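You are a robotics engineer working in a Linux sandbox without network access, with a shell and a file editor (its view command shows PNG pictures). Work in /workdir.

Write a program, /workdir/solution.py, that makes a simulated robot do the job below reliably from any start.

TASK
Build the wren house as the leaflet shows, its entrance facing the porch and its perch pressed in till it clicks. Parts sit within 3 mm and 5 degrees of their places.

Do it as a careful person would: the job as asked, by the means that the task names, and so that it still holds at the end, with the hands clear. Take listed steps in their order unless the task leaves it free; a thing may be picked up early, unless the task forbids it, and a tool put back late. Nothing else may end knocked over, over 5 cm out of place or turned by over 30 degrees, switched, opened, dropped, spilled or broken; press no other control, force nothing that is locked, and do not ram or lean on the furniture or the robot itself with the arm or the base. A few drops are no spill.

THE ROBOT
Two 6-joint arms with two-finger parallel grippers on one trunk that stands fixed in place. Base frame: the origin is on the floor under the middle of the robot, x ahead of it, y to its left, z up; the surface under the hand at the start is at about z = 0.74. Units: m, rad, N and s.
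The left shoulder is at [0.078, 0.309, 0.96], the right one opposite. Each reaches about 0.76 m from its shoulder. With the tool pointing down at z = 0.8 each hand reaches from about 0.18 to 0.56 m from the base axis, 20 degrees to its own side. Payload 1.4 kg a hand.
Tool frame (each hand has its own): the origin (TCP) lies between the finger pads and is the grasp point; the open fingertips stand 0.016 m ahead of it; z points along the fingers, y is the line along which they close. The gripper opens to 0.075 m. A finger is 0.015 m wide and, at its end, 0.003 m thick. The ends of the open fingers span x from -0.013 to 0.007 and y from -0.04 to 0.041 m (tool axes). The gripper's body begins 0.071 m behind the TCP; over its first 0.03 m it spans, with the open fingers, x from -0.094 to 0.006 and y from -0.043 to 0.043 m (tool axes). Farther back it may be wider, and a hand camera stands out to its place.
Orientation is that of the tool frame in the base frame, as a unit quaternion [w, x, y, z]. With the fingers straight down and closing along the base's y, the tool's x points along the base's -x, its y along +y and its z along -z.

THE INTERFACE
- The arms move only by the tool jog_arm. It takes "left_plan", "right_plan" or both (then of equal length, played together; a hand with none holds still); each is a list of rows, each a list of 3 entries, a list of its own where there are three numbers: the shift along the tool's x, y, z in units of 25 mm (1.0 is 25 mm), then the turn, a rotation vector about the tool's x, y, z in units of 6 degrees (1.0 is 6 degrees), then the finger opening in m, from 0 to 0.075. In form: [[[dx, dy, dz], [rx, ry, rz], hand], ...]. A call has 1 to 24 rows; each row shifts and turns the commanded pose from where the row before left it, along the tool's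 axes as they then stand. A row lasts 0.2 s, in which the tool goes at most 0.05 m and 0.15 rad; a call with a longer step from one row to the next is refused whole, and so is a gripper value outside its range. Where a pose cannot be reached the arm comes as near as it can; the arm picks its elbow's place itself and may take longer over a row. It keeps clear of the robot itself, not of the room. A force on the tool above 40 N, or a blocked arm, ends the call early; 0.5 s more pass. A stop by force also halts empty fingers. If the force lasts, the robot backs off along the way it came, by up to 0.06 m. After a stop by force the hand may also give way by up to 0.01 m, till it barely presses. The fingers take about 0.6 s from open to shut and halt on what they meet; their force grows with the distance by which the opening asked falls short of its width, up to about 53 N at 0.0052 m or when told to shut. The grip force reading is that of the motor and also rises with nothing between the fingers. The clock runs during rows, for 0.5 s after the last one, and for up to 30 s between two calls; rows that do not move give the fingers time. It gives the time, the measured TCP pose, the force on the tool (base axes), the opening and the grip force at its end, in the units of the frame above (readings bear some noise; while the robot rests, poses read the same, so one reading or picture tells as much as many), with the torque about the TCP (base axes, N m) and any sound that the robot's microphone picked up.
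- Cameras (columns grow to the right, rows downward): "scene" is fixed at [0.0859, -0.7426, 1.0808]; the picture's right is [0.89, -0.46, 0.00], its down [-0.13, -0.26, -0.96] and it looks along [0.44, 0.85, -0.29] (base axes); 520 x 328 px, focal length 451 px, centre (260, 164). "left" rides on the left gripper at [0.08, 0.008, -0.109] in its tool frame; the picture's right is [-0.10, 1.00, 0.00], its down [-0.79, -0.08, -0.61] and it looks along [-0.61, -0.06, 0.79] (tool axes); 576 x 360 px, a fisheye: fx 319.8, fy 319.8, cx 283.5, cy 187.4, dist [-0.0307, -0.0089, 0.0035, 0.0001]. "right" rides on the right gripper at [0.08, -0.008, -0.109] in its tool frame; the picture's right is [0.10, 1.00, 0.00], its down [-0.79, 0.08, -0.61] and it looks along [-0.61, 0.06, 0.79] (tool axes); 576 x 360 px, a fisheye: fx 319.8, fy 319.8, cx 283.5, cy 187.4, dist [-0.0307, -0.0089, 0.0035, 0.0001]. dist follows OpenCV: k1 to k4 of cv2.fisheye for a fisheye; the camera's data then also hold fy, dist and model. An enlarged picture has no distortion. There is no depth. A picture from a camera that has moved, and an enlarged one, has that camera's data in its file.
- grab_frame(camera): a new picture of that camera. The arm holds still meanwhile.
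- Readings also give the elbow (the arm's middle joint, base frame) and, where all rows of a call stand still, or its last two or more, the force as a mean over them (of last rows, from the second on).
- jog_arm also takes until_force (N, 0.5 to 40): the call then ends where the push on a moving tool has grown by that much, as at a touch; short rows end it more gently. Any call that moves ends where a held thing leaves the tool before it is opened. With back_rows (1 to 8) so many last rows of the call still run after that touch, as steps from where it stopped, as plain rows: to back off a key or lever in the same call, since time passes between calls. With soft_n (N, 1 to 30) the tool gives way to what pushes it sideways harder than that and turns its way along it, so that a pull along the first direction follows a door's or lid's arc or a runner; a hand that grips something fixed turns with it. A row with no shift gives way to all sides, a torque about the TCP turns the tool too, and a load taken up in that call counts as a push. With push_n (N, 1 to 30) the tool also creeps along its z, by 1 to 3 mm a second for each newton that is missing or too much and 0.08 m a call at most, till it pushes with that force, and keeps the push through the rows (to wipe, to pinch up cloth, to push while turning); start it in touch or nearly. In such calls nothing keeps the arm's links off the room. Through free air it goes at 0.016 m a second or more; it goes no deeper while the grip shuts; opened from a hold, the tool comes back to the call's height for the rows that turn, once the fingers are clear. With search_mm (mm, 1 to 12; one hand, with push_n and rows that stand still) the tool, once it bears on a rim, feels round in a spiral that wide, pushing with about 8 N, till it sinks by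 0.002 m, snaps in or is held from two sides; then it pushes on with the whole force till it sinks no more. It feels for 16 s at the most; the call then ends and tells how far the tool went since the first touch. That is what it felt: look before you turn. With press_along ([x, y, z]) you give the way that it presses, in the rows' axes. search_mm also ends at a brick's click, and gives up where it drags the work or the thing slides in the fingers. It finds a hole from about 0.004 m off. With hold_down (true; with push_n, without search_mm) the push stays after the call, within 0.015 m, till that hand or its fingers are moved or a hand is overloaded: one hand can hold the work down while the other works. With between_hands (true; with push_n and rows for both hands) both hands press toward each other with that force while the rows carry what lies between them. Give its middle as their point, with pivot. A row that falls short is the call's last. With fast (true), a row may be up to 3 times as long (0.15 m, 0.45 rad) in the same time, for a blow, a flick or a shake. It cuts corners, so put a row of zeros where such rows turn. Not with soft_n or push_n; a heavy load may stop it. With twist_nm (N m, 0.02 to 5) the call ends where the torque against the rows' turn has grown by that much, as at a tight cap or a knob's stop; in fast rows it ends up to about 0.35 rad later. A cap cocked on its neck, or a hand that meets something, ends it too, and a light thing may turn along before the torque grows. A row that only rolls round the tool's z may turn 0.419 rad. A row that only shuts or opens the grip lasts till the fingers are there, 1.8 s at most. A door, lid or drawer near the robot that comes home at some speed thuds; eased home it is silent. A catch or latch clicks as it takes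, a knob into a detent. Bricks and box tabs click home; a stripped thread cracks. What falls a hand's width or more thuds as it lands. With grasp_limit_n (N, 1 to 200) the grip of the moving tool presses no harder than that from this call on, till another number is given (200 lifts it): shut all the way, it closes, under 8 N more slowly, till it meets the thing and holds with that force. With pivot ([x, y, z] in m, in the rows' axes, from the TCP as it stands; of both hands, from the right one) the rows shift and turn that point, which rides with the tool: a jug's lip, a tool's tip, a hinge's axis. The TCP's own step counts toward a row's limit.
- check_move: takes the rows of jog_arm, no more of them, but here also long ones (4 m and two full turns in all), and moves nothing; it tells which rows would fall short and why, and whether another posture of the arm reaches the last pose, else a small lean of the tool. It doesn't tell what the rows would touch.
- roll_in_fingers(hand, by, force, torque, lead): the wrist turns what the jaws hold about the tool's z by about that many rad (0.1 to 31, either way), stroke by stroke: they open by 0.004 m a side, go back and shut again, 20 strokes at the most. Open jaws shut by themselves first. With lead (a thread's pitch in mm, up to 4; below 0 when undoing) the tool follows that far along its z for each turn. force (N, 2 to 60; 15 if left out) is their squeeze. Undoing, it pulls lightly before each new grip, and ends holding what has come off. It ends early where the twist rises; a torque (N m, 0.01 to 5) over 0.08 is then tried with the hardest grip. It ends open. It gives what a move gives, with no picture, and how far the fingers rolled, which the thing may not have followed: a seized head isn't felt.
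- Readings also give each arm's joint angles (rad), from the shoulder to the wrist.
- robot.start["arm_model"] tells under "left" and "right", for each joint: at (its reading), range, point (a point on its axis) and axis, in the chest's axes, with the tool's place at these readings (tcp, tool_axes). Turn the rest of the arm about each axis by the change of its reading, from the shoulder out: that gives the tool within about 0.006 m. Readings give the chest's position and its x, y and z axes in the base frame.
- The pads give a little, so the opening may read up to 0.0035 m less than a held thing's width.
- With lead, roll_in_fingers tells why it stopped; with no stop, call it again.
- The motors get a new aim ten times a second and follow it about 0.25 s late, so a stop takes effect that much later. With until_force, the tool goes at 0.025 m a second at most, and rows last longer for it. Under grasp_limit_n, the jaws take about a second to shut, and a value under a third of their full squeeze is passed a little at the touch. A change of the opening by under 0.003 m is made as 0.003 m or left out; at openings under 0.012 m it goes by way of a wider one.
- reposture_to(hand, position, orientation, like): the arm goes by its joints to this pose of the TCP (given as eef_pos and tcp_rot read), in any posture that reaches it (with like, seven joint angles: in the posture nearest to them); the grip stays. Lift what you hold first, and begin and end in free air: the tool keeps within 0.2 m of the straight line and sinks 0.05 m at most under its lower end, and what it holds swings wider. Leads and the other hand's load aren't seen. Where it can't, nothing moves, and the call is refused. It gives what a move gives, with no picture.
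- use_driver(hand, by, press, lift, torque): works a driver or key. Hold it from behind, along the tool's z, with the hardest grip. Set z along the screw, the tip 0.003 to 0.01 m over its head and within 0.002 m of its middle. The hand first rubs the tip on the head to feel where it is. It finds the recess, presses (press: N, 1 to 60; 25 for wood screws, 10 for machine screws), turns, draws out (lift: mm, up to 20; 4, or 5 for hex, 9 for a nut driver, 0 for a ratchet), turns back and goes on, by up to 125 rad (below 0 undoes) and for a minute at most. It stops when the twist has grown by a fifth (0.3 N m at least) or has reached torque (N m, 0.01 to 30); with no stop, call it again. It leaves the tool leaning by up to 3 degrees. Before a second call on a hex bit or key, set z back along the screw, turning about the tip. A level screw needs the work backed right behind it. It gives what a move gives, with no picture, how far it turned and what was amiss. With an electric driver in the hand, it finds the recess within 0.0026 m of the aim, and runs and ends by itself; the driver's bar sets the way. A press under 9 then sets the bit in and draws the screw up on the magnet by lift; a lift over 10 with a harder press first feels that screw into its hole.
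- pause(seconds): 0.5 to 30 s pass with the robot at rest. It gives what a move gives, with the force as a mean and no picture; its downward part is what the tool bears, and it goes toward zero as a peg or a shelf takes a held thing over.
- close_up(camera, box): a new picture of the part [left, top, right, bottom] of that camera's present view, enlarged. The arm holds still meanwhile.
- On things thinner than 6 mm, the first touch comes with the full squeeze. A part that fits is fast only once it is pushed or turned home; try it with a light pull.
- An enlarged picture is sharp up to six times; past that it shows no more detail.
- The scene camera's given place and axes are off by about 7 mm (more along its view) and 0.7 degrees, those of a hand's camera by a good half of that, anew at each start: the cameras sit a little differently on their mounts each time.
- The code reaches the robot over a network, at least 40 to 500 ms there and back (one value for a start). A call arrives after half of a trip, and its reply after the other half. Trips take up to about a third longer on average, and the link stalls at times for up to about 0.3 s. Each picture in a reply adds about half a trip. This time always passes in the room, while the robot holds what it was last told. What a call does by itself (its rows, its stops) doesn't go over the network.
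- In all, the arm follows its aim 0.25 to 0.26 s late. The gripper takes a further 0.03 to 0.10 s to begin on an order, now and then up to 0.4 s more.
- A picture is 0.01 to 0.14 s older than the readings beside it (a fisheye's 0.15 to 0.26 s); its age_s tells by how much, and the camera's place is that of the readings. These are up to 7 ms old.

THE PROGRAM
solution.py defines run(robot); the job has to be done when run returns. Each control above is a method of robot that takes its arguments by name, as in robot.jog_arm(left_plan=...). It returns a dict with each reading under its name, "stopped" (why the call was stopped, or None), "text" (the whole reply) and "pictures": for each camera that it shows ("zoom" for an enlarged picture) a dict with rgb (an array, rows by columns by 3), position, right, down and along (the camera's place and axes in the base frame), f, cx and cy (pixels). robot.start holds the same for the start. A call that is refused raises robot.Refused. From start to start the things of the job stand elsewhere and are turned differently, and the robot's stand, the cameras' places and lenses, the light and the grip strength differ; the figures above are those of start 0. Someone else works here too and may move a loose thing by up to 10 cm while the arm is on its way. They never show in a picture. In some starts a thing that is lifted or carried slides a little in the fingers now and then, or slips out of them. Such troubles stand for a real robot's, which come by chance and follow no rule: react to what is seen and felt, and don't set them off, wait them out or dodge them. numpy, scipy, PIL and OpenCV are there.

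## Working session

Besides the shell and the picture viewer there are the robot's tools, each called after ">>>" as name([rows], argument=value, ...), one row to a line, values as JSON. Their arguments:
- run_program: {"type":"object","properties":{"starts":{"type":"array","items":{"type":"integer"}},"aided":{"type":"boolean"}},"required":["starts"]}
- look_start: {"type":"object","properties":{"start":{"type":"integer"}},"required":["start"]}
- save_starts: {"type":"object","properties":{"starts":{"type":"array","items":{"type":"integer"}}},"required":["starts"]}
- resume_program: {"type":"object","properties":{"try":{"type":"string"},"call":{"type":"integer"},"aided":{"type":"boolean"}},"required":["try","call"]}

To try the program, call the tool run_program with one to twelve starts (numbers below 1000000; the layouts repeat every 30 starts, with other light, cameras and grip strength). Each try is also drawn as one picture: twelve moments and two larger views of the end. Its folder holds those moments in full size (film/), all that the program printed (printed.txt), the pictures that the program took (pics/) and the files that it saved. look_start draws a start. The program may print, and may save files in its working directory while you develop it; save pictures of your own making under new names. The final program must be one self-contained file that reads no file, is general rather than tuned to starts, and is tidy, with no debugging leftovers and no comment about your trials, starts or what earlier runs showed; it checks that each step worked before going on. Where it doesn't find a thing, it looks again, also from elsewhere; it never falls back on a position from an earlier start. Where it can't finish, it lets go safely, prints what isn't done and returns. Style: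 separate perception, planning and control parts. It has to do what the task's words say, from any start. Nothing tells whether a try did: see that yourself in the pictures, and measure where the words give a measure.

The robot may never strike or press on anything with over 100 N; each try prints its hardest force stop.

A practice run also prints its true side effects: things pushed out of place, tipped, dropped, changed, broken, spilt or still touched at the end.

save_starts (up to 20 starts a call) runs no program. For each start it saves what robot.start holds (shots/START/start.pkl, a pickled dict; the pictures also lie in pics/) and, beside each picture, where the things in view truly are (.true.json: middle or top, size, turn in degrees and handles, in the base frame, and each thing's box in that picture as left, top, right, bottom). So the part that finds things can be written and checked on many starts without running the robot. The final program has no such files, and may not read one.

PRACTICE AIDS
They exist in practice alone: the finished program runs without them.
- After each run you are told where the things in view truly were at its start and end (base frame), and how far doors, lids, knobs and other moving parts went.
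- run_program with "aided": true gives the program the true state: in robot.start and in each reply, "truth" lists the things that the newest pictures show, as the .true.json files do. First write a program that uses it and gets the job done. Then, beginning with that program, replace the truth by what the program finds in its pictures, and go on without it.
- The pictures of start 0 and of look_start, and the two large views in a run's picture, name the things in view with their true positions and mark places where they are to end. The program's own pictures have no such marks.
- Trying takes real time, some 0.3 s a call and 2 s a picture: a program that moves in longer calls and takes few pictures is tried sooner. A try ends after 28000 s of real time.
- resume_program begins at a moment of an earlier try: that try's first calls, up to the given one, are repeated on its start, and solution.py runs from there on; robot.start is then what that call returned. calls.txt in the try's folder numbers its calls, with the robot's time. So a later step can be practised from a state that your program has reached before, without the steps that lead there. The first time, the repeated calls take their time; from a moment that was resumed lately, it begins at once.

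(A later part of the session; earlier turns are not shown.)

View /tmp/m.png

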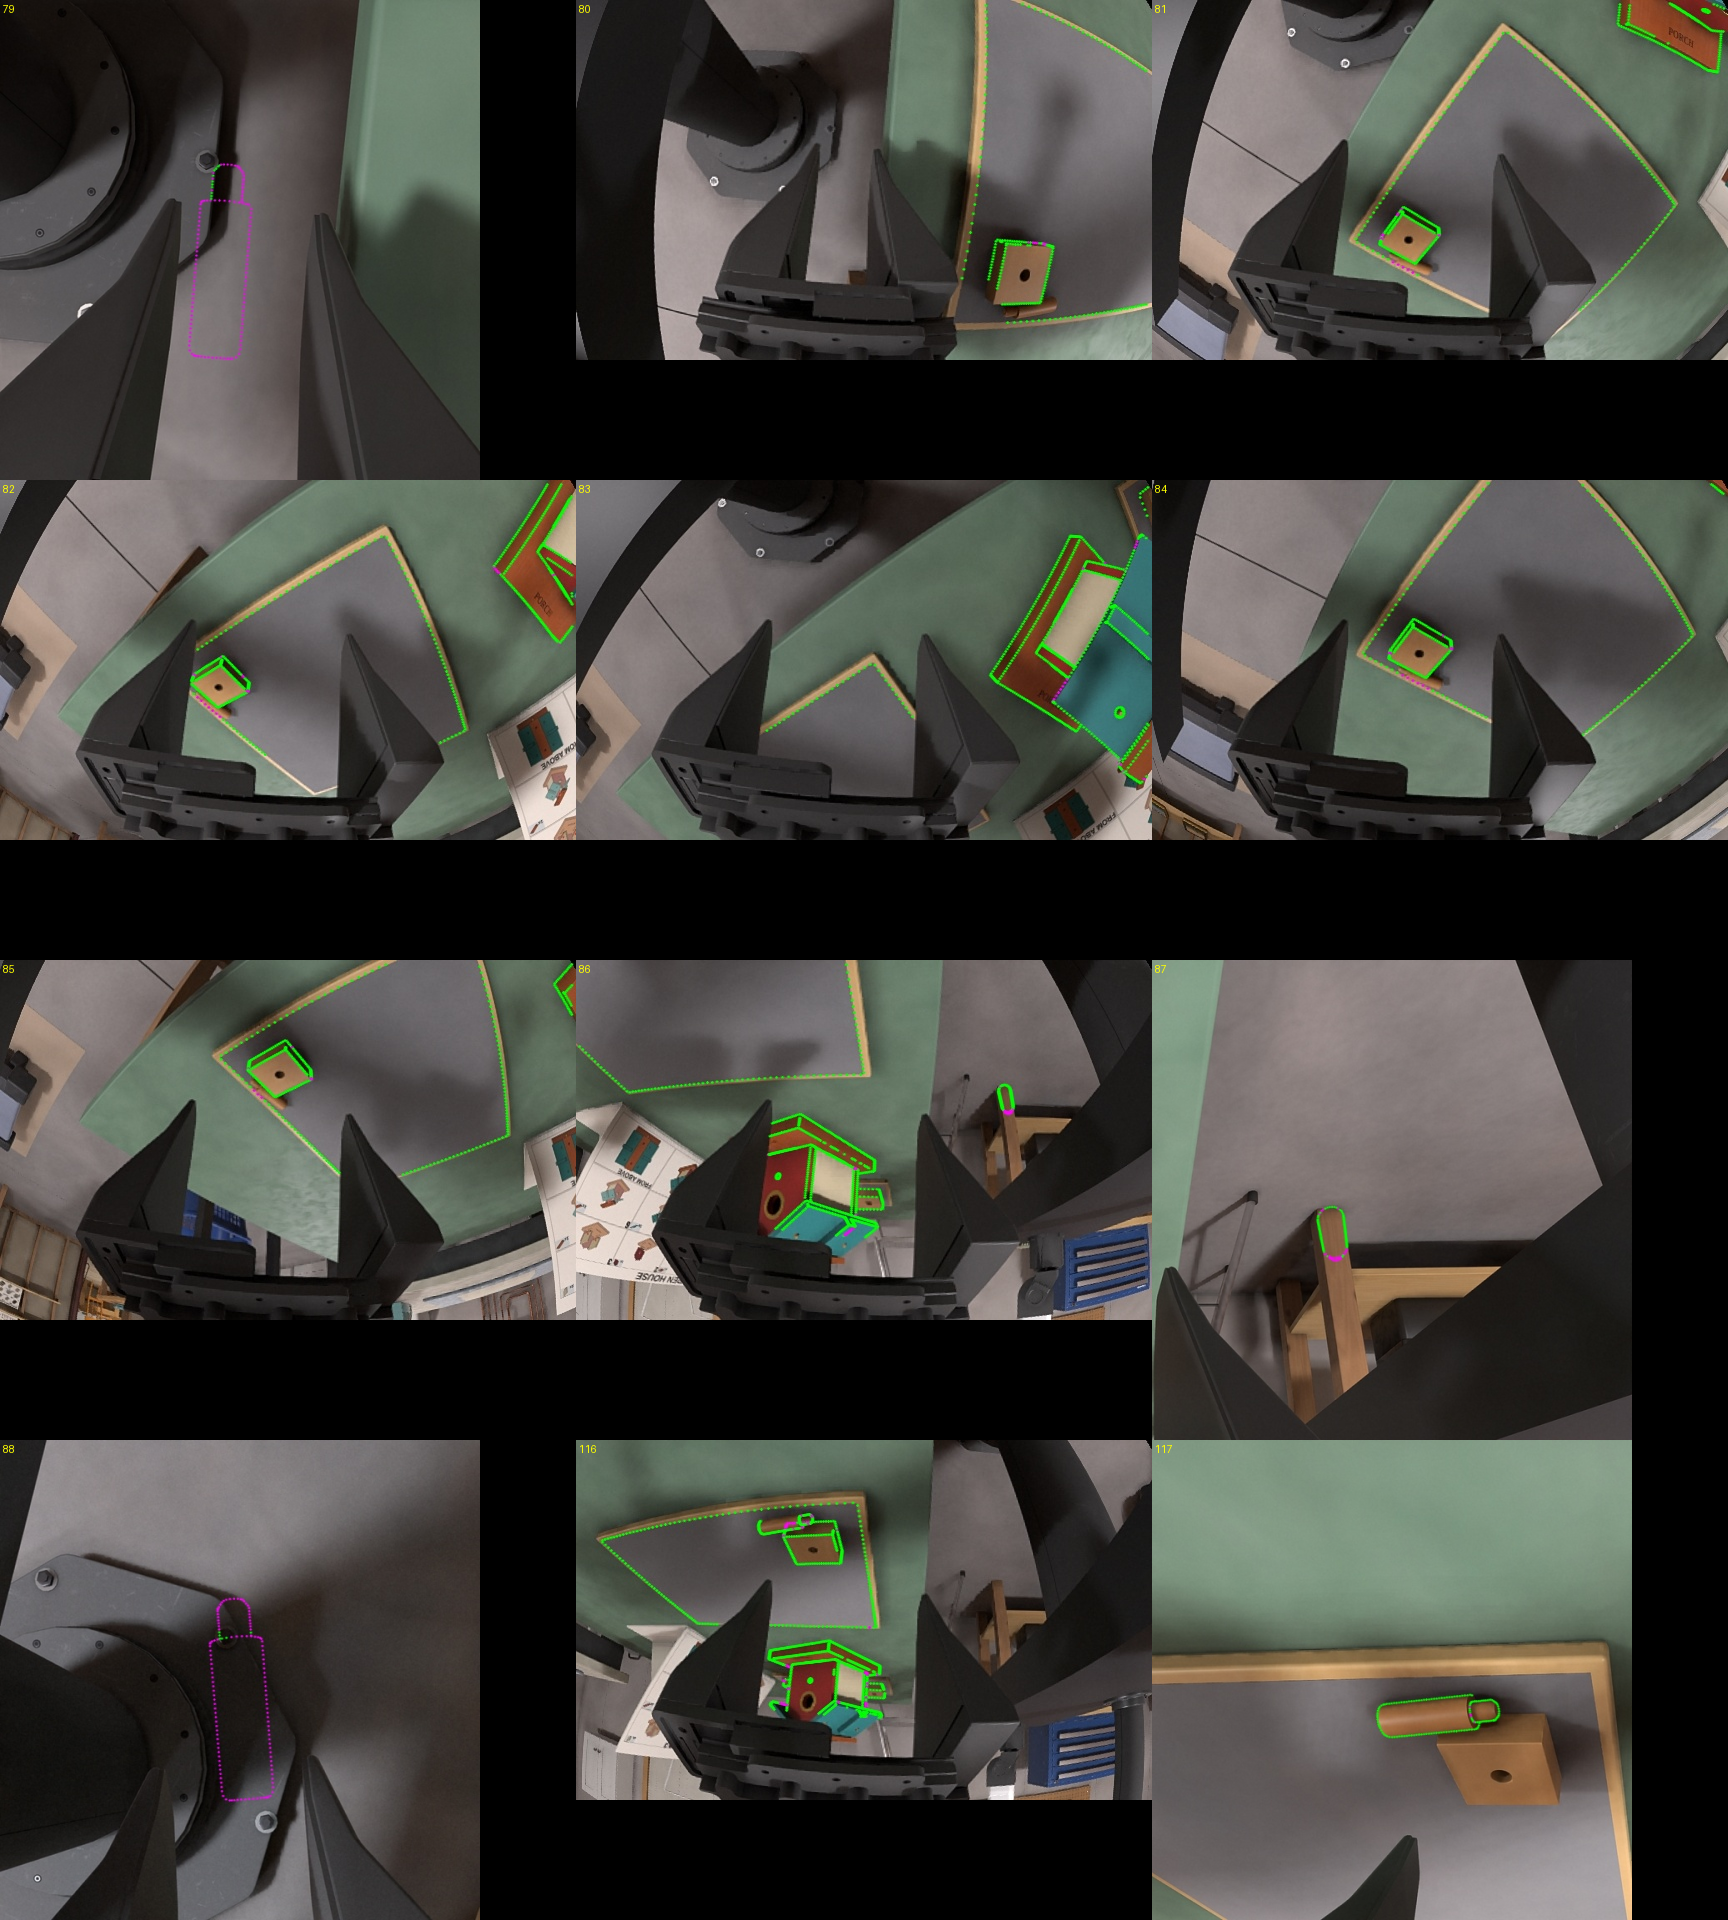

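```bash
cd /workdir; cat src/f_plan.py
```

```text
from d_scene import *

# ======================================================================================================================
# Planning: sites, grips and routes
# ======================================================================================================================

HOVER = 16.0
DETOUR, FAILURE = 4.0, 3.0
LIFT = shift(z=22)
PARKING = {"left": shift(245, 410, 1005) @ DOWN, "right": shift(245, -410, 1005) @ DOWN}
NEAR_SITES = np.array([SAME, shift(7, 7) @ turn("z", 3), shift(-7, 7) @ turn("z", -3), shift(y=-9)])
HAND_MARKS = np.array([(0, 0, 16), (80, 0, -110), (-90, 45, -80), (-90, -45, -80)]) * MM


class Setback(Exception):
    """A step cannot be planned, or did not work out."""


@dataclass
class Grip:
    """A hand and one of the ways in which it can take a thing; see Grips."""

    hand: str
    tool: np.ndarray
    entry: np.ndarray
    width: float
    opening: float

    @classmethod
    def listed(cls, hand, grips, index, turned=SAME):
        tool, entry = turned @ grips.tools[index], turned @ grips.entries[index]
        return cls(hand, tool, entry, grips.widths[index], grips.openings[index])


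class Fitting:
    """A held part and its seat, given in the floor's frame. Lengths along its way count in mm from the first touch."""

    def __init__(self, scene, part, seat):
        self.scene, self.part, self.seat = scene, part, seat
        way, self.guided, leads = WAYS[part.shape]
        self.way, self.leads = np.array(way), np.array(leads) * MM

    def tool(self, out, aside=SAME):
        """The tool's pose with the part so far out, and so displaced in the floor's frame."""
        outside = drawn_out(self.part.shape, self.guided + out)
        return self.scene.site @ aside @ self.seat @ outside @ inv(self.part.local)

    def offsets(self, aside=SAME):
        """How far the leading points are from where they are to end."""
        return apply(inv(self.scene.site @ aside @ self.seat) @ self.scene.where(self.part), self.leads) - self.leads

    def miss(self, aside=SAME):
        return np.linalg.norm(np.cross(self.offsets(aside), self.way), axis=1).max()

    def depth(self):
        return self.guided + (self.offsets() @ self.way).min() / MM

    def entered(self):
        return 2 < self.depth() < self.guided + 6 and self.miss() < 0.008

    def squared(self):
        """The tool's pose with the part turned about its leading points till it is square to its place."""
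        lead, tool = self.leads.mean(0), self.tool(0)
        return pose(None, apply(self.scene.where(self.part), lead) - apply(tool @ self.part.local, lead)) @ tool

    def dithers(self):
        """Displacements across the way for one try after another."""
        u, v = (np.roll(self.way, k) @ self.seat[:3, :3].T for k in (1, 2))
        return [SAME, SAME] + [shift(*w) for w in (u + v, -u - v, u - v, v - u, 2.2 * u, -2.2 * u, 2.2 * v, -2.2 * v)]


def travel(A, B):
    """How far the hand's farthest point moves between tool poses."""
    return np.linalg.norm(apply(A, HAND_MARKS) - apply(B, HAND_MARKS), axis=-1).max(-1)


def cheapest(costs):
    """The indices of the finite costs, the cheapest first."""
    order = np.argsort(costs, axis=None)[:np.isfinite(costs).sum()]
    return zip(*np.unravel_index(order, costs.shape))


def shortest_way(nodes, weights, free):
    """The shortest chain from nodes[0] to nodes[1] whose links are all free, or None. Links are tested as needed."""
    lengths, passed = np.linalg.norm((nodes[:, None] - nodes) * weights, axis=2) + 0.04, set()
    for _ in range(500):
        before, chain = dijkstra(lengths, indices=1, return_predecessors=True)[1], [0]
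        if before[0] < 0:
            break
        while chain[-1] != 1:
            chain.append(before[chain[-1]])
        for link in zip(chain, chain[1:]):
            if link not in passed and not free(*nodes[list(link)]):
                lengths[link] = lengths[link[::-1]] = np.inf
                break
            passed.add(link)
        else:
            return nodes[chain]
    return None


def flat_poses(rows):
    """Level poses from rows of x, y and heading."""
    rows = np.atleast_2d(rows)
    T = np.tile(SAME, (len(rows), 1, 1))
    T[:, :3, :3], T[:, :2, 3] = spin(2, rows[:, 2]), rows[:, :2]
    return T


def place_poses(shape, places):
    """In the floor's frame, each way for a part to sit in these places, and its pose when it hovers before them."""
    seats = np.array([place @ like for place in places for like in LIKE_TURNS[shape]])
    return seats, ASIDE.get(shape, SAME) @ seats @ drawn_out(shape, WAYS[shape][1] + HOVER)


def let_go(widths):
    """The opening that lets go of a thing of that width."""
    return np.minimum(widths + 14 * MM, 0.075)


class Hunt:
    """Spots on the bench, weighted by how likely it is that a missing thing is there."""

    def __init__(self, scene, thing):
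        self.scene, self.thing = scene, thing
        grid = np.mgrid[0.2:0.68:0.03, -0.54:0.57:0.03].reshape(2, -1).T
        self.spots = np.array([(x, y, (scene.support((x, y, 0)) + 8) * MM) for x, y in grid])
        self.nearness = 1 / (1 + (cdist(grid, grid) / 0.05) ** 2) ** 2
        last = next((near.local[:2, 3] for near in (thing, scene.tray) if near.local is not None), grid.mean(0))
        self.weights = 1 / (1 + (np.linalg.norm(grid - last, axis=1) / 0.08) ** 2) ** 2

    def next_spot(self):
        best = np.argmax(self.nearness @ self.weights)
        self.weights *= 1 - 0.5 * self.nearness[best]
        return self.spots[best]

    def searched(self, view):
        """Takes weight off the spots that a view has shown, unless something of the thing's colour lies near them."""
        near = np.linalg.norm(self.spots - view.camera[:3, 3], axis=1) < 0.42
        masked = view.covered(self.scene.lookalikes(self.thing))
        strays = coloured_spots(view, self.thing.shape.main_colour, TRAY_TOP * MM, 0.01, masked)
        bare = (cdist(self.spots[:, :2], strays) < 0.04).sum(1) < 15
        self.weights[near & bare & view.shows(self.spots, self.scene.blinds(view.hand, self.thing))] *= 0.25


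class Sliding:
    """Slides of the floor over the bench. A pose is given by a row: its x, its y and its heading."""

    MARGIN = 0.01

    def __init__(self, scene):
        self.now, self.bodies = scene.site, scene.bodies(scene.house)
        self.start = np.r_[self.now[:2, 3], np.arctan2(self.now[1, 0], self.now[0, 0])]

    @staticmethod
    def poses(rows):
        return flat_poses(rows) @ shift(z=BENCH) @ RESTS[FLOOR][0]

    @staticmethod
    def steps(a, b):
        return np.linspace(a, b, 2 + int(np.linalg.norm((b - a) * [1, 1, 0.12]) / 0.008))

    def room(self, rows):
        return clearance(apply(self.poses(rows), FLOOR.skin), 0, self.bodies)

    def free(self, a, b):
        rows = self.steps(a, b)
        need = self.room(self.start) - 0.001 + 0.1 * np.linalg.norm((rows - self.start) * [1, 1, 0.1], axis=1)
        return (self.room(rows) >= np.minimum(need, self.MARGIN)).all()

    def path(self, site, random):
        """Poses from the present one to a site, which keep the margin to all else once they have gained it."""
        end = np.r_[site[:2, 3], self.start[2] + rotvec(inv(self.now) @ site)[2]]
        rows = self.start + random.random((300, 1)) * (end - self.start)
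        rows += random.normal(size=(300, 3)) * [0.03, 0.04, 0.3]
        nodes = np.vstack([self.start, end, rows[self.room(rows) > self.MARGIN + 0.002][:60]])
        way = shortest_way(nodes, [1, 1, 0.1], self.free)
        if way is None:
            raise Setback("there is no free way for the floor")
        return self.poses(np.vstack([self.start] + [self.steps(a, b)[1:] for a, b in zip(way, way[1:])]))


class Planner:
    """Plans from what the scene holds. Costs grow near the joints' ends and near the shunned tool poses, at which
    work has failed; they are infinite for what cannot be done."""

    ROUTE_ROOM = 0.016

    def __init__(self, scene):
        self.scene, self.random = scene, np.random.default_rng(0)
        self.shunned = {hand: [] for hand in HANDS}

    # ---- reach and room

    def strain(self, hand, *stages):
        margin = np.min([self.scene.margin(hand, tools) for tools in stages], axis=0)
        return np.where(margin > 3, 4 / np.maximum(margin, 3), np.inf)

    def spheres(self, hand, tools, gaps):
        links, radii = self.scene.arms[hand].spheres(self.scene.posture(hand, tools)[0])
        return np.concatenate([links[:, 2:], hand_centres(tools, gaps)], axis=1), np.r_[radii[2:], HAND_RADII]

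    def room(self, hand, tools, gaps, bodies, load=None, other=None, furniture=FURNITURE):
        """The least distance of an arm and its load from the bodies, the furniture and the other arm's spheres."""
        bodies = bodies + furniture
        centres, radii = self.spheres(hand, tools, gaps)
        least = clearance(centres, radii, bodies)
        if load is not None:
            carried = tools @ load.local
            skin = apply(carried, load.shape.skin)
            small = np.vstack([apply(T, shape.skin) for shape, T in bodies if shape not in (TRAY, LEAFLET)])
            least = np.minimum(least, clearance(skin, 0, bodies))
            least = np.minimum(least, clearance(apply(inv(carried), small), 0, [(load.shape, SAME)]))
            centres, radii = np.concatenate([centres, skin], axis=1), np.r_[radii, np.zeros(skin.shape[1])]
        if other is not None:
            points, sizes = other
            near = ((centres.min(1) < points.max(0) + 0.12) & (centres.max(1) > points.min(0) - 0.12)).all(1)
            for row in np.flatnonzero(near):
                least[row] = min(least[row], (cdist(centres[row], points) - radii[:, None] - sizes).min())
        return least

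    def other_arm(self, hand, tool=None, gap=None):
        """The spheres of the arm that is not this hand's, as it stands or with its tool at that pose."""
        other = OTHER[hand]
        tool = self.scene.tool(other) if tool is None else tool
        centres, radii = self.spheres(other, tool[None], gap or self.scene.gap[other])
        return centres[0], radii

    def rate(self, hand, tools, hovers, gaps, bodies, other=None):
        """The costs of working at these tool poses, coming from those, with the fingers so far open."""
        costs = self.strain(hand, tools, hovers)
        rows = np.isfinite(costs)
        gaps = np.broadcast_to(gaps, costs.shape)[rows]
        room = np.minimum(*(self.room(hand, T[rows], gaps, bodies, None, other, BARE_FURNITURE)
                            for T in (shift(z=1.5) @ tools, hovers)))
        spare = clearance(hand_centres(tools[rows], gaps), HAND_RADII, FURNITURE[:1], 0.006)
        costs[rows] += np.where(room > 0, 1 - np.minimum(room / 0.006, 1), np.inf) + (1 - spare / 0.006) ** 2
        for tool in self.shunned[hand]:
            costs += FAILURE * np.maximum(1 - travel(tools, tool) / 0.06, 0)
        return costs

    # ---- ways for an arm

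    def route(self, hand, goal):
        """Joint readings between which an arm can go straight, from where it is to a pose of its tool."""
        scene, load = self.scene, self.scene.load(hand)
        if scene.margin(hand, goal) < 1:
            raise Setback("the pose is out of reach")
        bodies, other = scene.bodies(load), self.other_arm(hand)
        ends = np.array([scene.q[hand], scene.angles(hand, goal)])
        end_tools = scene.tool(hand, ends)
        end_room = self.room(hand, end_tools, scene.gap[hand], bodies, load, other)

        def clear(q):
            tools = scene.tool(hand, q)
            need = (end_room - 0.0015 + 0.12 * travel(tools[:, None], end_tools)).min(1)
            return self.room(hand, tools, scene.gap[hand], bodies, load, other) >= np.minimum(need, self.ROUTE_ROOM)

        def free(a, b):
            way = travel(*(scene.tool(hand, np.linspace(a, b, 9))[k] for k in (slice(8), slice(1, 9)))).sum()
            q = np.linspace(a, b, 3 + int(way / 0.01))
            return clear(q[::4]).all() and clear(q).all()

        if free(*ends):
            return ends
        line = scene.tool(hand, np.linspace(*ends, 5))
        for spread in (0.04, 0.08, 0.14):
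            scatter = self.random.normal(size=(400, 6)) * spread * [1, 1, 1, 3, 3, 5] + [0, 0, spread, 0, 0, 0]
            tools = [shift(z=z) @ T for z in (30, 60, 100, 150) for T in line]
            tools += [pose(rot(x[3:]) @ T[:3, :3], T[:3, 3] + x[:3])
                      for x, T in zip(scatter, self.random.choice(line, 400))]
            q = scene.angles(hand, np.array(tools)[scene.margin(hand, np.array(tools)) > 3])
            way = shortest_way(np.vstack([ends, q[clear(q)][:70]]), [0.4, 0.35, 0.3, 0.2, 0.2, 0.1], free)
            if way is not None:
                return way
        raise Setback("there is no free route")

    def way_out(self, hand, tool, gap, ways=None, load=None, other=None):
        """The end of the best short straight way from a tool pose in a tight spot into the open, and the room there."""
        bodies, lengths = self.scene.bodies(load), np.arange(0, 81, 4) * MM
        if ways is None:
            level = unit(np.cross(tool[:3, 1], (0, 1e-6, 1)))
            up = np.cross(level, tool[:3, 1])
            ways = [up, -tool[:3, 2], unit(up - tool[:3, 2]), unit(up + 2 * level), unit(up - 2 * level), (0, 0, 1)]
        options = []
        for k, way in enumerate(ways):
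            tools = np.array([pose(None, np.multiply(way, length)) @ tool for length in lengths])
            room = self.room(hand, tools, gap, bodies, load, other, BARE_FURNITURE)
            good = (self.scene.margin(hand, tools) > 2) & ((room > min(room[0], 0) - 0.0013) | (load is not None))
            tightest = np.minimum.accumulate(room)
            if load is None:
                room = np.minimum(room, self.room(hand, tools, 0.0, bodies, furniture=BARE_FURNITURE))
            count = 1 + np.logical_and.accumulate(good[1:]).sum()
            options += zip((room + tightest - 0.03 * lengths - 0.0007 * k)[:count], tools, room)
        return max(options, key=lambda option: option[0])[1:]

    def way_off(self, thing):
        """The direction in which to take a thing away: out of a socket that it is in, else up."""
        T = self.scene.where(thing)
        for socket in self.scene.sockets(thing):
            pointing, inward = (S[:3, :3] @ WAYS[thing.shape][0] for S in (T, socket))
            if np.linalg.norm((T - socket)[:3, 3]) < 0.025 and pointing @ inward > 0.9:
                return -inward
        return np.array([0, 0, 1.0])

    def viewpoints(self, hand, point):
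        """Tool poses at which a hand's camera has a point before it, from different sides, the handiest first."""
        scene, load = self.scene, self.scene.load(hand)
        aims = np.array([pose(None, -apply(scene.mounts[hand], distance * unit((aside, -0.28, 1))))
                         for distance in (0.28, 0.35, 0.43) for aside in (-0.35, 0, 0.35)])
< truncated lines 311-411 >
...cene.leaflet) if thing.local is not None]
        edges = ConvexHull(np.vstack([apply(thing.local, thing.shape.vertices)[:, :2] for thing in things])).equations
        return -(points @ edges[:, :2].T + edges[:, 2]).max(-1)

    def open_spots(self, shape, rest, margin, bodies, step, degrees):
        """Poses in which a shape would lie, as rest does, on the bench or the tray with a margin all round."""
        scene = self.scene
        spots = flat_poses(np.mgrid[0.2:0.6:step, -0.45:0.48:step, 0:6.28:np.radians(degrees)].reshape(3, -1).T) @ rest
        spots[:, 2, 3] += [(BENCH if shape is FLOOR else scene.support(p)) * MM for p, in apply(spots, [shape.middle])]
        skin = apply(spots, shape.skin[::2])
        inside = self.inset(skin[..., :2]).min(1) > (-0.03 if shape is FLOOR else margin)
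        spots, skin = spots[inside], skin[inside]
        if shape is not FLOOR:
            rim = clearance(skin, 0, [body for body in bodies if body[0] is BORDER], margin) >= margin / 2
            spots, skin, bodies = spots[rim], skin[rim], [body for body in bodies if body[0] not in (TRAY, BORDER)]
        return spots[clearance(skin, 0, bodies, margin) >= margin]

    def stopover(self, part, put, held):
        """Where a part that is held with this grip is best laid to be taken anew, given its place_costs; or None."""
        shape, grips, bodies = part.shape, GRIPS[part.shape], self.scene.bodies(part)
        rest, likes = RESTS[shape][0], LIKE_TURNS[shape]

        def depths(tools, gaps):
            """For each like turn and each grip, how far the hand would reach below the surface."""
            centres = hand_centres((rest @ likes[:, None] @ tools).reshape(-1, 4, 4), np.tile(gaps, len(likes)))
            return (HAND_RADII - centres[..., 2]).max(1).reshape(len(likes), -1)

        def strains(arm, tools, fit):
            tools, costs = spots[:, None] @ (likes[:, None] @ tools)[fit], np.full((len(spots),) + fit.shape, np.inf)
            costs[:, fit] = self.strain(arm, tools, LIFT @ tools)
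            return costs

        depth, fit = depths(held.tool[None], [let_go(held.width)]), depths(grips.tools, grips.openings) < 0.001
        if depth.min() > 0.005:
            return None
        spots = self.open_spots(shape, turn("z", self.random.uniform(0, 30)) @ rest, 0.025, bodies, 0.035, 30)
        retakes = np.stack([strains(arm, grips.tools, fit) for arm in HANDS], 1)
        onward = (3 * retakes + grips.costs + put[:, None]).min((1, 2, 3))
        onward += 2 * np.linalg.norm(spots[:, :3, 3] - self.scene.where(part)[:3, 3], axis=1)
        costs = strains(held.hand, held.tool[None], depth < 0.005) + 200 * np.maximum(depth, 0) + onward[:, None, None]
        for k, turned, _ in list(cheapest(costs))[:60]:
            T = pose(None, (0, 0, max(depth[turned, 0], 0))) @ spots[k] @ likes[turned]
            tool = (T @ held.tool)[None]
            if (np.isfinite(self.rate(held.hand, tool, LIFT @ tool, let_go(held.width), bodies)).all()
                    and np.isfinite(self.picking(shape, spots[k], bodies) + put[:, None]).any()):
                return T
        return None

    def meeting(self, part, put, held):
        """A pose in mid-air for a part that is held with this grip, and the other hand's grip on it there: one that
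        can put it in, given its place_costs, or else any. None if there is none."""
        shape, grips, bodies, taker = part.shape, GRIPS[part.shape], self.scene.bodies(part), OTHER[held.hand]
        giver, options = hand_centres(held.tool[None], let_go(held.width))[0], []
        costs = np.tile(np.minimum(put[HANDS.index(taker)], 3 * DETOUR) + grips.costs, (len(LIKE_TURNS[shape]), 1))
        for turned, index in cheapest(costs):
            grip = Grip.listed(taker, grips, index, LIKE_TURNS[shape][turned])
            distances = cdist(hand_centres(grip.tool[None], grip.opening)[0], giver) - HAND_RADII[:, None] - HAND_RADII
            if distances.min() > 0.012 and len(options) < 24:
                options.append((grip, costs[turned, index]))
        if not options:
            return None
        x = self.random.uniform((0.27, -0.16, 0.92, -np.pi, -1.6, -1.6), (0.45, 0.16, 1.06, np.pi, 1.6, 1.6), (4000, 6))
        poses = np.tile(SAME, (len(x), 1, 1))
        poses[:, :3, :3] = spin(1, x[:, 5]) @ spin(0, x[:, 4]) @ spin(2, x[:, 3]) @ (DOWN @ inv(held.tool))[:3, :3]
        poses[:, :3, 3] = x[:, :3] - poses[:, :3, :3] @ shape.middle

        def strain(grip):
            return self.strain(grip.hand, poses @ grip.tool, poses @ grip.tool @ shift(z=-60))

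        costs = np.array([3 * strain(grip) + cost for grip, cost in options]) + 3 * strain(held)
        for k, row in list(cheapest(costs))[:80]:
            T, grip = poses[row], options[k][0]
            rooms = [self.room(a.hand, T @ a.tool @ np.array([SAME, shift(z=-60)]), a.opening, bodies,
                               other=self.other_arm(a.hand, T @ b.tool, b.opening))
                     for a, b in ((held, grip), (grip, held))]
            if np.min(rooms) > 0.01 and clearance(apply(T[None], shape.skin), 0, bodies + FURNITURE) >= 0.02:
                return T, replace(grip, entry=grip.tool)
        return None

    def refuge(self, part):
        """An open spot on which a held part can be set down as it is, or else hanging from the hand; or None."""
        scene, bodies = self.scene, self.scene.bodies(part)
        for T, margin in product((scene.where(part), DOWN @ part.local), (0.055, 0.025, 0.008)):
            spots = self.open_spots(part.shape, set_on_level(part.shape, pose(T[:3, :3])), margin, bodies, 0.035, 30)
            tools = spots @ inv(part.local)
            for k, in cheapest(self.rate(part.on, tools, LIFT @ tools, let_go(scene.gap[part.on]), bodies)):
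                return spots[k]
        return None

    def backing_costs(self, hand, house, bodies, other=None):
        tools, hovers = (house @ shift(y=back) @ BACKINGS for back in (5, 25))
        return self.rate(OTHER[hand], tools, hovers, 0.0, bodies, other) + 1 + BACKINGS[:, 1, 2]

    def backing(self, hand, tool):
        """In the floor's frame, the best pose for the other hand to back the house while this one is at tool."""
        costs = self.backing_costs(hand, self.scene.site, self.scene.bodies(), self.other_arm(OTHER[hand], tool))
        if not np.isfinite(costs).any():
            raise Setback("the other hand cannot back the house")
        return BACKINGS[np.argmin(costs)]

    # ---- the house's site

    def steps_left(self):
        """For each shape with loose parts, and each of its free places: the tool poses, in the floor's frame, that put
        a part in and hover before that; the openings after; for each hand and part the costs of getting those grips."""
        scene, steps = self.scene, {}
        for shape in PLACES:
            grips, later = GRIPS[shape], LEAFLET_ORDER[LEAFLET_ORDER.index(shape):]
            gone = [part for part in scene.parts if part.shape not in later]
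            takes = [np.zeros((2, len(grips.costs))) if part.missing else
                     self.take_costs(part, scene.house, *gone).min(1) for part in scene.loose(shape)]
            for place in scene.free_places(shape):
                tools, hovers = ((T[:, None] @ grips.tools).reshape(-1, 4, 4) for T in place_poses(shape, [place]))
                index = np.arange(len(tools)) % len(grips.tools)
                built = [body for body in finished_house(*later[later.count(shape):]) if body[1] is not place]
                keep = clearance(hand_centres(tools, let_go(grips.widths[index])), HAND_RADII, built) > 0.001
                keep &= (hand_centres(tools, 0.0)[..., 2] - HAND_RADII).min(1) > -0.018
                keep &= grips.costs[index] < grips.RESCUE
                getting = np.minimum(np.stack(takes, 1), DETOUR * (3 if shape in BOARDS else 1) + grips.costs)
                step = tools[keep], hovers[keep], let_go(grips.widths[index[keep]]), getting[..., index[keep]]
                steps.setdefault(shape, []).append(step)
        return steps

    def site_costs(self, sites, steps, thorough):
        """For each pose of the floor, the cost of these steps; unless thorough, regardless of what is in the way."""
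        scene, total = self.scene, np.zeros(len(sites))
        bodies = scene.bodies(scene.house, *scene.parts)
        for shape, places in steps.items():
            table = []
            for tools, hovers, gaps, getting in places:
                tools, hovers, row = sites[:, None] @ tools, sites[:, None] @ hovers, []
                for hand, gets in zip(HANDS, getting):
                    put = self.rate(hand, tools, hovers, gaps, bodies) if thorough else self.strain(hand, tools, hovers)
                    if shape is PERCH and thorough:
                        put += self.backing_costs(hand, sites[:, None], bodies).min(1, keepdims=True)
                    row.append((put + gets[:, None]).min(2))
                table.append(np.min(row, axis=0))
            orders = permutations(range(len(table)))
            total += np.min([sum(costs[k] for costs, k in zip(table, order)) for order in orders], axis=0)
        return total

    def sites(self):
        """Poses for the floor from which the house can be built, even if it ends a little off them, the best first.
        None stands for staying put."""
        scene, steps = self.scene, self.steps_left()
        now, bodies = scene.site, scene.bodies(scene.house)
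        sites = self.open_spots(FLOOR, RESTS[FLOOR][0], 0.018, bodies, 0.025, 15)
        sites = np.concatenate([now[None], sites[clearance(apply(sites, [(0, 0, 0.1)]), 0.12, FURNITURE[:1]) > 0]])
        moves = np.array([0] + [0.6 + apart(now, site)[0] / 400 + apart(now, site)[1] / 300 for site in sites[1:]])
        bounds, costs = self.site_costs(sites, steps, False) + moves, np.full(len(sites), np.inf)
        order = [k for k, in cheapest(bounds)]
        for first in range(0, len(order), 20):
            rows = order[first:first + 20]
            if bounds[rows[0]] > np.sort(costs)[min(2, len(costs) - 1)]:
                break
            near = self.site_costs((sites[rows] @ NEAR_SITES[:, None]).reshape(-1, 4, 4), steps, True)
            near = near.reshape(-1, len(rows))
            costs[rows] = np.minimum(near, near[0] + 6).mean(0) + moves[rows]
        return [sites[k] if k else None for k, in cheapest(costs)]

    def can_build(self):
        """Whether the steps that are left can be done with the house where it is."""
        return np.isfinite(self.site_costs(self.scene.site[None], self.steps_left(), True)[0])

    # ---- sliding things

    def slide(self, site):
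        """A grip on the floor, and the poses through which it slides the floor as far as it can toward a site."""
        sliding, grips, options = Sliding(self.scene), GRIPS[FLOOR], []
        path = sliding.path(site, self.random)
        tools, standing = path[:, None] @ grips.tools, [body for body in self.scene.bodies() if body[0] is not FLOOR]
        for hand, first in zip(HANDS, self.picking(FLOOR, sliding.now, standing)):
            costs = self.rate(hand, tools, LIFT @ tools, grips.openings, sliding.bodies)
            costs[0] = first[0]
            costs = np.maximum.accumulate(costs)
            for index in np.flatnonzero(np.isfinite(costs[1])):
                count = np.isfinite(costs[:, index]).sum()
                options.append((-count, costs[0, index] + costs[count - 1, index], hand, index))
        if not options:
            raise Setback("no hand can slide the floor")
        count, _, hand, index = min(options)
        return Grip.listed(hand, grips, index), path[1:-count]

    def landings(self, part, way):
        """Lengths by which a part can be pushed in a level direction, each with the pose in which it would then lie."""
        scene, shape, now, bodies = self.scene, part.shape, self.scene.where(part), self.scene.bodies(part)
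        up = max((now[:3, :3] @ rest[2, :3] for rest in RESTS[shape]), key=lambda up: up[2])
        level = set_on_level(shape, pose(rot(np.cross(up, (0, 0, 1))) @ now[:3, :3], now[:3, 3]))
        middle = apply(now, shape.middle)
        for length in (0.025, 0.05, 0.075, 0.1):
            push, spot = pose(None, length * way), middle + length * way
            lying = shift(z=scene.support(spot)) @ push @ level
            room = clearance(apply(shift(z=3) @ np.array([lying, push @ now]), shape.skin), 0, bodies)
            if (room.max() < -0.003 or scene.support(spot) > scene.support(middle)
                    or self.inset(spot[:2]) < min(0.03, self.inset(middle[:2]))):
                return
            if room[0] > 0:
                yield length, lying

    def pushers(self, part, heading):
        """Tool poses with both fingertips just behind a part as seen along a heading, and the opening between them."""
        scene, now = self.scene, self.scene.where(part)
        frame = pose(None, apply(now, part.shape.middle) * [1, 1, 0]) @ turn("z", heading)
        skin = apply(inv(frame) @ now, part.shape.points) / MM
        gap = min(np.ptp(skin[:, 1]) / 2, 36)
        skin = skin[np.abs(skin[:, 1]) < gap / 2 + 6]
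        rear = skin[:, 0].min()
        tip = scene.support(apply(frame, ((rear - 12) * MM, 0, 0))) + 3.5
        tilts = (-30, -10, 10, 30) if skin[skin[:, 0] < rear + 8, 2].max() > tip + 3 else ()
        return [frame @ row[0] for row in pinches(rear - 12, 0, tip, (0, 180), tilts, gap, gap)], gap * MM

    def nudge(self, part):
        """For a part that cannot be taken, a grip beside it and the shift that pushes it to where many grips can."""
        scene, bodies, options = self.scene, self.scene.bodies(part), []
        for heading in np.arange(0, 360, 20) + self.random.uniform(0, 20):
            way, (tools, gap) = turn("z", heading)[:3, 0], self.pushers(part, heading)
            if not tools:
                continue
            tools = np.array(tools)
            costs = np.array([self.rate(hand, tools, LIFT @ tools, gap, scene.bodies()) for hand in HANDS])
            for length, lying in self.landings(part, way):
                push = pose(None, (length + 0.012) * way)
                ends = push @ tools
                costs = np.maximum(costs, [self.rate(hand, ends, LIFT @ ends, gap, bodies) for hand in HANDS])
                if np.isinf(costs).all():
                    break
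                choice = np.exp(Grips.RESCUE - self.picking(part.shape, lying, bodies)).clip(0, 1).sum()
                arm, index = next(cheapest(costs))
                tool = inv(scene.where(part)) @ tools[index]
                cost = costs.min() + 15 * length - np.log(choice + 1e-3)
                options.append((cost, Grip(HANDS[arm], tool, tool, gap, gap), push))
        if not options:
            raise Setback(f"the {part.shape.name} can be neither taken nor pushed")
        return min(options, key=lambda option: option[0])[1:]
```

```bash
cd /workdir; sed -n 305,415p src/f_plan.py; grep -n "FURNITURE\|BENCH\b" src/b_parts.py src/e_reach.py src/c_vision.py; grep -n "def coloured_spots" -A22 src/c_vision.py; grep -n "def rate_poses" -A40 src/c_vision.py; cat dev/rp.py; cat dev/t_perch.py | head -60
```

```text
    def viewpoints(self, hand, point):
        """Tool poses at which a hand's camera has a point before it, from different sides, the handiest first."""
        scene, load = self.scene, self.scene.load(hand)
        aims = np.array([pose(None, -apply(scene.mounts[hand], distance * unit((aside, -0.28, 1))))
                         for distance in (0.28, 0.35, 0.43) for aside in (-0.35, 0, 0.35)])
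        tools = np.concatenate([pose(None, point) @ turn("z", heading) @ DOWN @ turn("y", tilt) @ aims
                                for heading in range(0, 360, 20) for tilt in (-30, -15, 0, 15)])
        eyes = (tools @ scene.mounts[hand])[:, :3, 3] - point
        costs = self.strain(hand, tools) + travel(tools, scene.tool(hand)) + 3 * np.linalg.norm(eyes, axis=1)
        rows, (centres, radii) = np.isfinite(costs), self.other_arm(hand)
        room = self.room(hand, tools[rows], scene.gap[hand], scene.bodies(load), load, (centres, radii + 0.02))
        costs[rows] += np.where(room > self.ROUTE_ROOM + 0.002, 0, np.inf)
        chosen, sides = [], unit(eyes)
        for k, in cheapest(costs):
            if (sides[chosen] @ sides[k] < np.cos(np.radians(14))).all():
                chosen.append(k)
        return tools[chosen]

    def witnesses(self, hand, part):
        """Poses from which a free hand's camera tells how a part stands to the house, the most telling first."""
        scene, (way, _, leads) = self.scene, WAYS[part.shape]
        leads, across = np.array(leads) * MM, np.eye(3) - np.outer(way, way)
        known = np.linalg.inv(doubt(2, 1.5)) + 0.3 * scene.promise(OTHER[hand], scene.tool(OTHER[hand]), part)

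        def scatter(tool):
            covariance = np.linalg.inv(known + scene.promise(hand, tool, part))
            slopes = [across @ carry_over(pose(None, lead))[:3] for lead in leads]
            return np.sqrt(max(np.trace(J @ covariance @ J.T) for J in slopes))

        tools = self.viewpoints(hand, apply(scene.where(part), leads.mean(0)))[:30]
        return tools[np.argsort([scatter(tool) * (1 + 0.01 * k) for k, tool in enumerate(tools)])]

    # ---- taking and placing

    def picking(self, shape, T, bodies):
        """For each hand, like turn and grip, the cost of taking a part that lies at T."""
        grips = GRIPS[shape]
        tools = T @ LIKE_TURNS[shape][:, None] @ grips.entries
        return np.array([self.rate(hand, tools, LIFT @ tools, grips.openings, bodies) for hand in HANDS]) + grips.costs

    def take_costs(self, part, *gone):
        """The costs of picking a part where it lies, once these other things are out of the way."""
        return self.picking(part.shape, self.scene.where(part), self.scene.bodies(part, *gone))

    def grips_on(self, part, costs):
        """Of the cheapest grips on a part by these costs, those to which there is a straight way in."""
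        for arm, turned, index in list(cheapest(costs))[:25]:
            grip = Grip.listed(HANDS[arm], GRIPS[part.shape], index, LIKE_TURNS[part.shape][turned])
            if self.way_out(grip.hand, self.scene.where(part) @ grip.entry, grip.opening)[1] > 0.005:
                yield grip

    def placing(self, hand, part, places, tools, widths):
        """For each seat in these places and each of these grips, the cost of putting a part in."""
        house, (seats, hovers) = self.scene.site, place_poses(part.shape, places)
        bodies = self.scene.bodies(part)
        costs = self.rate(hand, house @ seats[:, None] @ tools, house @ hovers[:, None] @ tools, let_go(widths), bodies)
        return costs + (self.backing_costs(hand, house, bodies).min() if part.shape is PERCH else 0)

    def place_costs(self, part, place):
        """For each hand and grip, the cost of putting a part into a place."""
        grips = GRIPS[part.shape]
        return np.array([self.placing(hand, part, [place], grips.tools, grips.widths).min(0) for hand in HANDS])

    def seat(self, part, place):
        """The best seat in a place for a part as it is held, in the floor's frame, or None."""
        costs = self.placing(part.on, part, [place], inv(part.local)[None], self.scene.gap[part.on])
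        return place_poses(part.shape, [place])[0][np.argmin(costs)] if costs.min() < 3 * FAILURE else None

    def errand(self, shape):
        """The loose part of that shape to take next (one that has fallen first), its place, and a grip; None for the
        grip if no such part can be taken."""
        places, loose = self.scene.free_places(shape), [part for part in self.scene.loose(shape) if not part.missing]
        takes, puts = [self.take_costs(part) for part in loose], [self.place_costs(loose[0], place) for place in places]
        table = np.array([[min((take + put[:, None]).min(), take.min() + put.min() + DETOUR, 99) for put in puts]
                          for take in takes])
        orders = permutations(range(len(places)), len(loose))
        order = min(orders, key=lambda order: table[range(len(loose)), order].sum())
        ranks = sorted(range(len(loose)), key=lambda k: (not loose[k].fallen, table[k, order[k]]))
        for k in ranks:
            grip = self.first_grip(loose[k], takes[k], puts[order[k]])
            if grip is not None:
                return loose[k], places[order[k]], grip
        return loose[ranks[0]], places[order[ranks[0]]], None

    def first_grip(self, part, take, put):
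        """Given the costs of picking and of placing a part: a grip that can put it in, else one from which it can be
        taken anew, else None."""
        handed = np.minimum(put[::-1].min(1), DETOUR)[:, None, None]
        for costs, change in ((take + put[:, None], None), (take, self.stopover), (take + handed, self.meeting)):
            for grip in self.grips_on(part, costs):
                if change is None or change(part, put, grip) is not None:
                    return grip
        return None

    def obstacle(self, part):
        """Another loose part without which this one could be taken, and a grip on it; or None."""
        for other in self.scene.parts:
            if other is not part and other.on is None and not other.missing:
                if np.isfinite(self.take_costs(part, other)).sum() > np.isfinite(self.take_costs(part)).sum() + 2:
                    for grip in self.grips_on(other, self.take_costs(other)):
                        return other, grip
        return None

    def inset(self, points):
        """How far points lie inside of the part of the bench that is known to be there: that among the things on it."""
        things = [thing for thing in (self.scene.rack, self.scene.tray, self.scene.leaflet) if thing.local is not None]
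        edges = ConvexHull(np.vstack([apply(thing.local, thing.shape.vertices)[:, :2] for thing in things])).equations
        return -(points @ edges[:, :2].T + edges[:, 2]).max(-1)

    def open_spots(self, shape, rest, margin, bodies, step, degrees):
src/b_parts.py:224:BENCH, TRAY_TOP = 740.0, 749.0
src/b_parts.py:227:FURNITURE, BARE_FURNITURE = ([(STAND, shift(x=spare)), (WORKTOP, SAME)] for spare in (12, 0))
src/e_reach.py:254:    ground = [(WORKTOP, shift(-500, 0, -BENCH - 18))]
313:def coloured_spots(view, colour, height, step, masked):
314-    """The cells of a level grid at that height which the view shows in this colour, outside of a mask."""
315-    mask = (view.likeness(colour) > 0.45) & (masked + view.covered(view.own_hand()) == 0)
316-    rows, columns = np.nonzero(cv2.dilate(cv2.erode(mask.astype(np.uint8), np.ones((5, 5))), np.ones((13, 13))))
317-    rays = view.rays(np.c_[columns, rows]) @ view.camera[:3, :3].T
318-    reach = (height - view.camera[2, 3]) / np.minimum(rays[:, 2], -1e-6)
319-    spots = (view.camera[:3, 3] + reach[:, None] * rays)[(reach > 0) & (reach < 0.62)]
320-    spots = spots[(spots[:, 0] > 0.13) & (spots[:, 0] < 0.9) & (np.abs(spots[:, 1]) < 0.7), :2]
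321-    return np.unique(np.round(spots / step), axis=0) * step
322-
323-
324-def rate_poses(views, group, rest, spots, headings, step, known):
325-    """(score, pose) of likely poses of a group that lies as rest does, with rest's origin at one of the spots.
326-
327-    A pose is judged by the colours just inside and just outside of its contour, but where the known bodies are.
328-    """
329-    open_parts = [1 - view.covered(known + view.own_hand()) for view in views]
330-    tiles = np.floor(spots / max(0.13, 12 * step))
331-    rated = []
332-    for tile in np.unique(tiles, axis=0):
333-        mine = np.c_[spots, np.zeros(len(spots))][(tiles == tile).all(1)]
334-        middle = mine.mean(0)
335-        for heading in headings:
324:def rate_poses(views, group, rest, spots, headings, step, known):
325-    """(score, pose) of likely poses of a group that lies as rest does, with rest's origin at one of the spots.
326-
327-    A pose is judged by the colours just inside and just outside of its contour, but where the known bodies are.
328-    """
329-    open_parts = [1 - view.covered(known + view.own_hand()) for view in views]
330-    tiles = np.floor(spots / max(0.13, 12 * step))
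331-    rated = []
332-    for tile in np.unique(tiles, axis=0):
333-        mine = np.c_[spots, np.zeros(len(spots))][(tiles == tile).all(1)]
334-        middle = mine.mean(0)
335-        for heading in headings:
336-            T = pose(None, middle) @ turn("z", heading) @ rest
337-            score = np.zeros(len(mine))
338-            for view, open_part in zip(views, open_parts):
339-                outline = Outline(view, group, T, whole=True)
340-                rows = outline.silhouette(45)
341-                if len(rows) < 10:
342-                    continue
343-                moves = (mine - middle) @ outline.to_camera[:3, :3].T
344-                inner, outer = (view.project(apply(outline.to_camera @ T, outline.points[rows] + k * step *
345-                                                   outline.across[rows])[:, None] + moves) for k in (-1.1, 1.1))
346-                seen = view.inside(inner) * view.inside(outer) * sample(open_part, inner) * sample(open_part, outer)
347-                score += (seen * (outline.likeness(inner, rows) - outline.likeness(outer, rows) - 0.25)).mean(0)
348-            rated += [(score[k], pose(None, mine[k] - middle) @ T) for k in np.argsort(-score)[:2]]
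349-    return rated
350-
351-
352-def likeliest(rated, step, count):
353-    """So many of the rated poses, none of them close to a better one."""
354-    best = []
355-    for score, T in sorted(rated, key=lambda row: -row[0]):
356-        if score <= 0.06 or len(best) == count:
357-            break
358-        if all(mm * MM > 3 * step or degrees > 25 for mm, degrees in (apart(T, other) for other in best)):
359-            best.append(T)
360-    return best
"""Replays saved views and scene states."""
from dbg import *
import json,os
from h_job import *
def folder(run): return glob.glob('/workdir/runs/'+run+'*')[0]
def picture(d,n):
    f=[f for f in sorted(glob.glob(d+'/pics/*.png'),key=lambda f:int(os.path.basename(f).split('_')[0])) if not os.path.basename(f).startswith('000')][n-1]
    p=json.load(open(f[:-4]+'.json')); p['rgb']=cv2.imread(f)[...,::-1].copy(); return p
def restore(d,st):
    start=pickle.load(open(d+'/start.pkl','rb'))
    sc=Scene({h:Kinematics(start,h) for h in HANDS},st['mounts'],{h:View(start['pictures'][h],(0,0),h,None,0.075) for h in HANDS}); sc.errors,sc.covariance,sc.q,sc.gap=st['errors'],st['cov'],st['q'],st['gap']
    for t,(on,local,missing) in zip(sc.things,st['things']): t.on=sc.things[on] if isinstance(on,int) else on; t.local=local; t.missing=missing
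    for t,f in zip(sc.things,st.get('fallen',())): t.fallen=f
    return sc
def load(f):
    d=os.path.dirname(os.path.dirname(f)); D=pickle.load(open(f,'rb')); sc=restore(d,D['state']); start=pickle.load(open(d+'/start.pkl','rb')); views=[]
    for v in D['views']:
        pic=picture(d,v['n']); cast=v.get('cast')
        if cast is None: cast=colour_cast([start['pictures'][v['hand']],pic])
        views.append(View(pic,cast,v['hand'],v['q'],v.get('gap',sc.gap[v['hand']])))
    return sc,views,sc.things[D['thing']],D
def state(run,n,k=None): return load(sorted(glob.glob(folder(run)+'/v/%03d_*%s.pkl'%(n,'' if k is None else '_%d'%k)))[0])
from t_stock import *
ims=[];lab=[]
for d in [d for a in sys.argv[1:] for d in sorted(glob.glob('/workdir/runs/'+a+'*'))]:
    sc,V,ff=survey_views(d); fits=[]; f0=sc.search
    def g(v,t,r):
        f=f0(v,t,r); fits.append(f); return f
    sc.search=g; sc.take_stock(V); f=fits[-1] if not sc.tray.missing else None
    if f is None:
        v=V[2]; c=v.project(apply(inv(v.camera),sc.tray.local[:3,3])); w=150
    else: v=f.outlines[0].view; c=f.outlines[0].pixels.mean(0); w=50
    im=draw(v,[f],140/w); c=c*140/w
    ims.append(cv2.getRectSubPix(im,(280,280),tuple(c))); lab.append(d[14:]+(' %.2f %d'%(f.share,f.count) if f else ''))
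snaps.mont(ims,'/tmp/m.png',6,1,lab)
```

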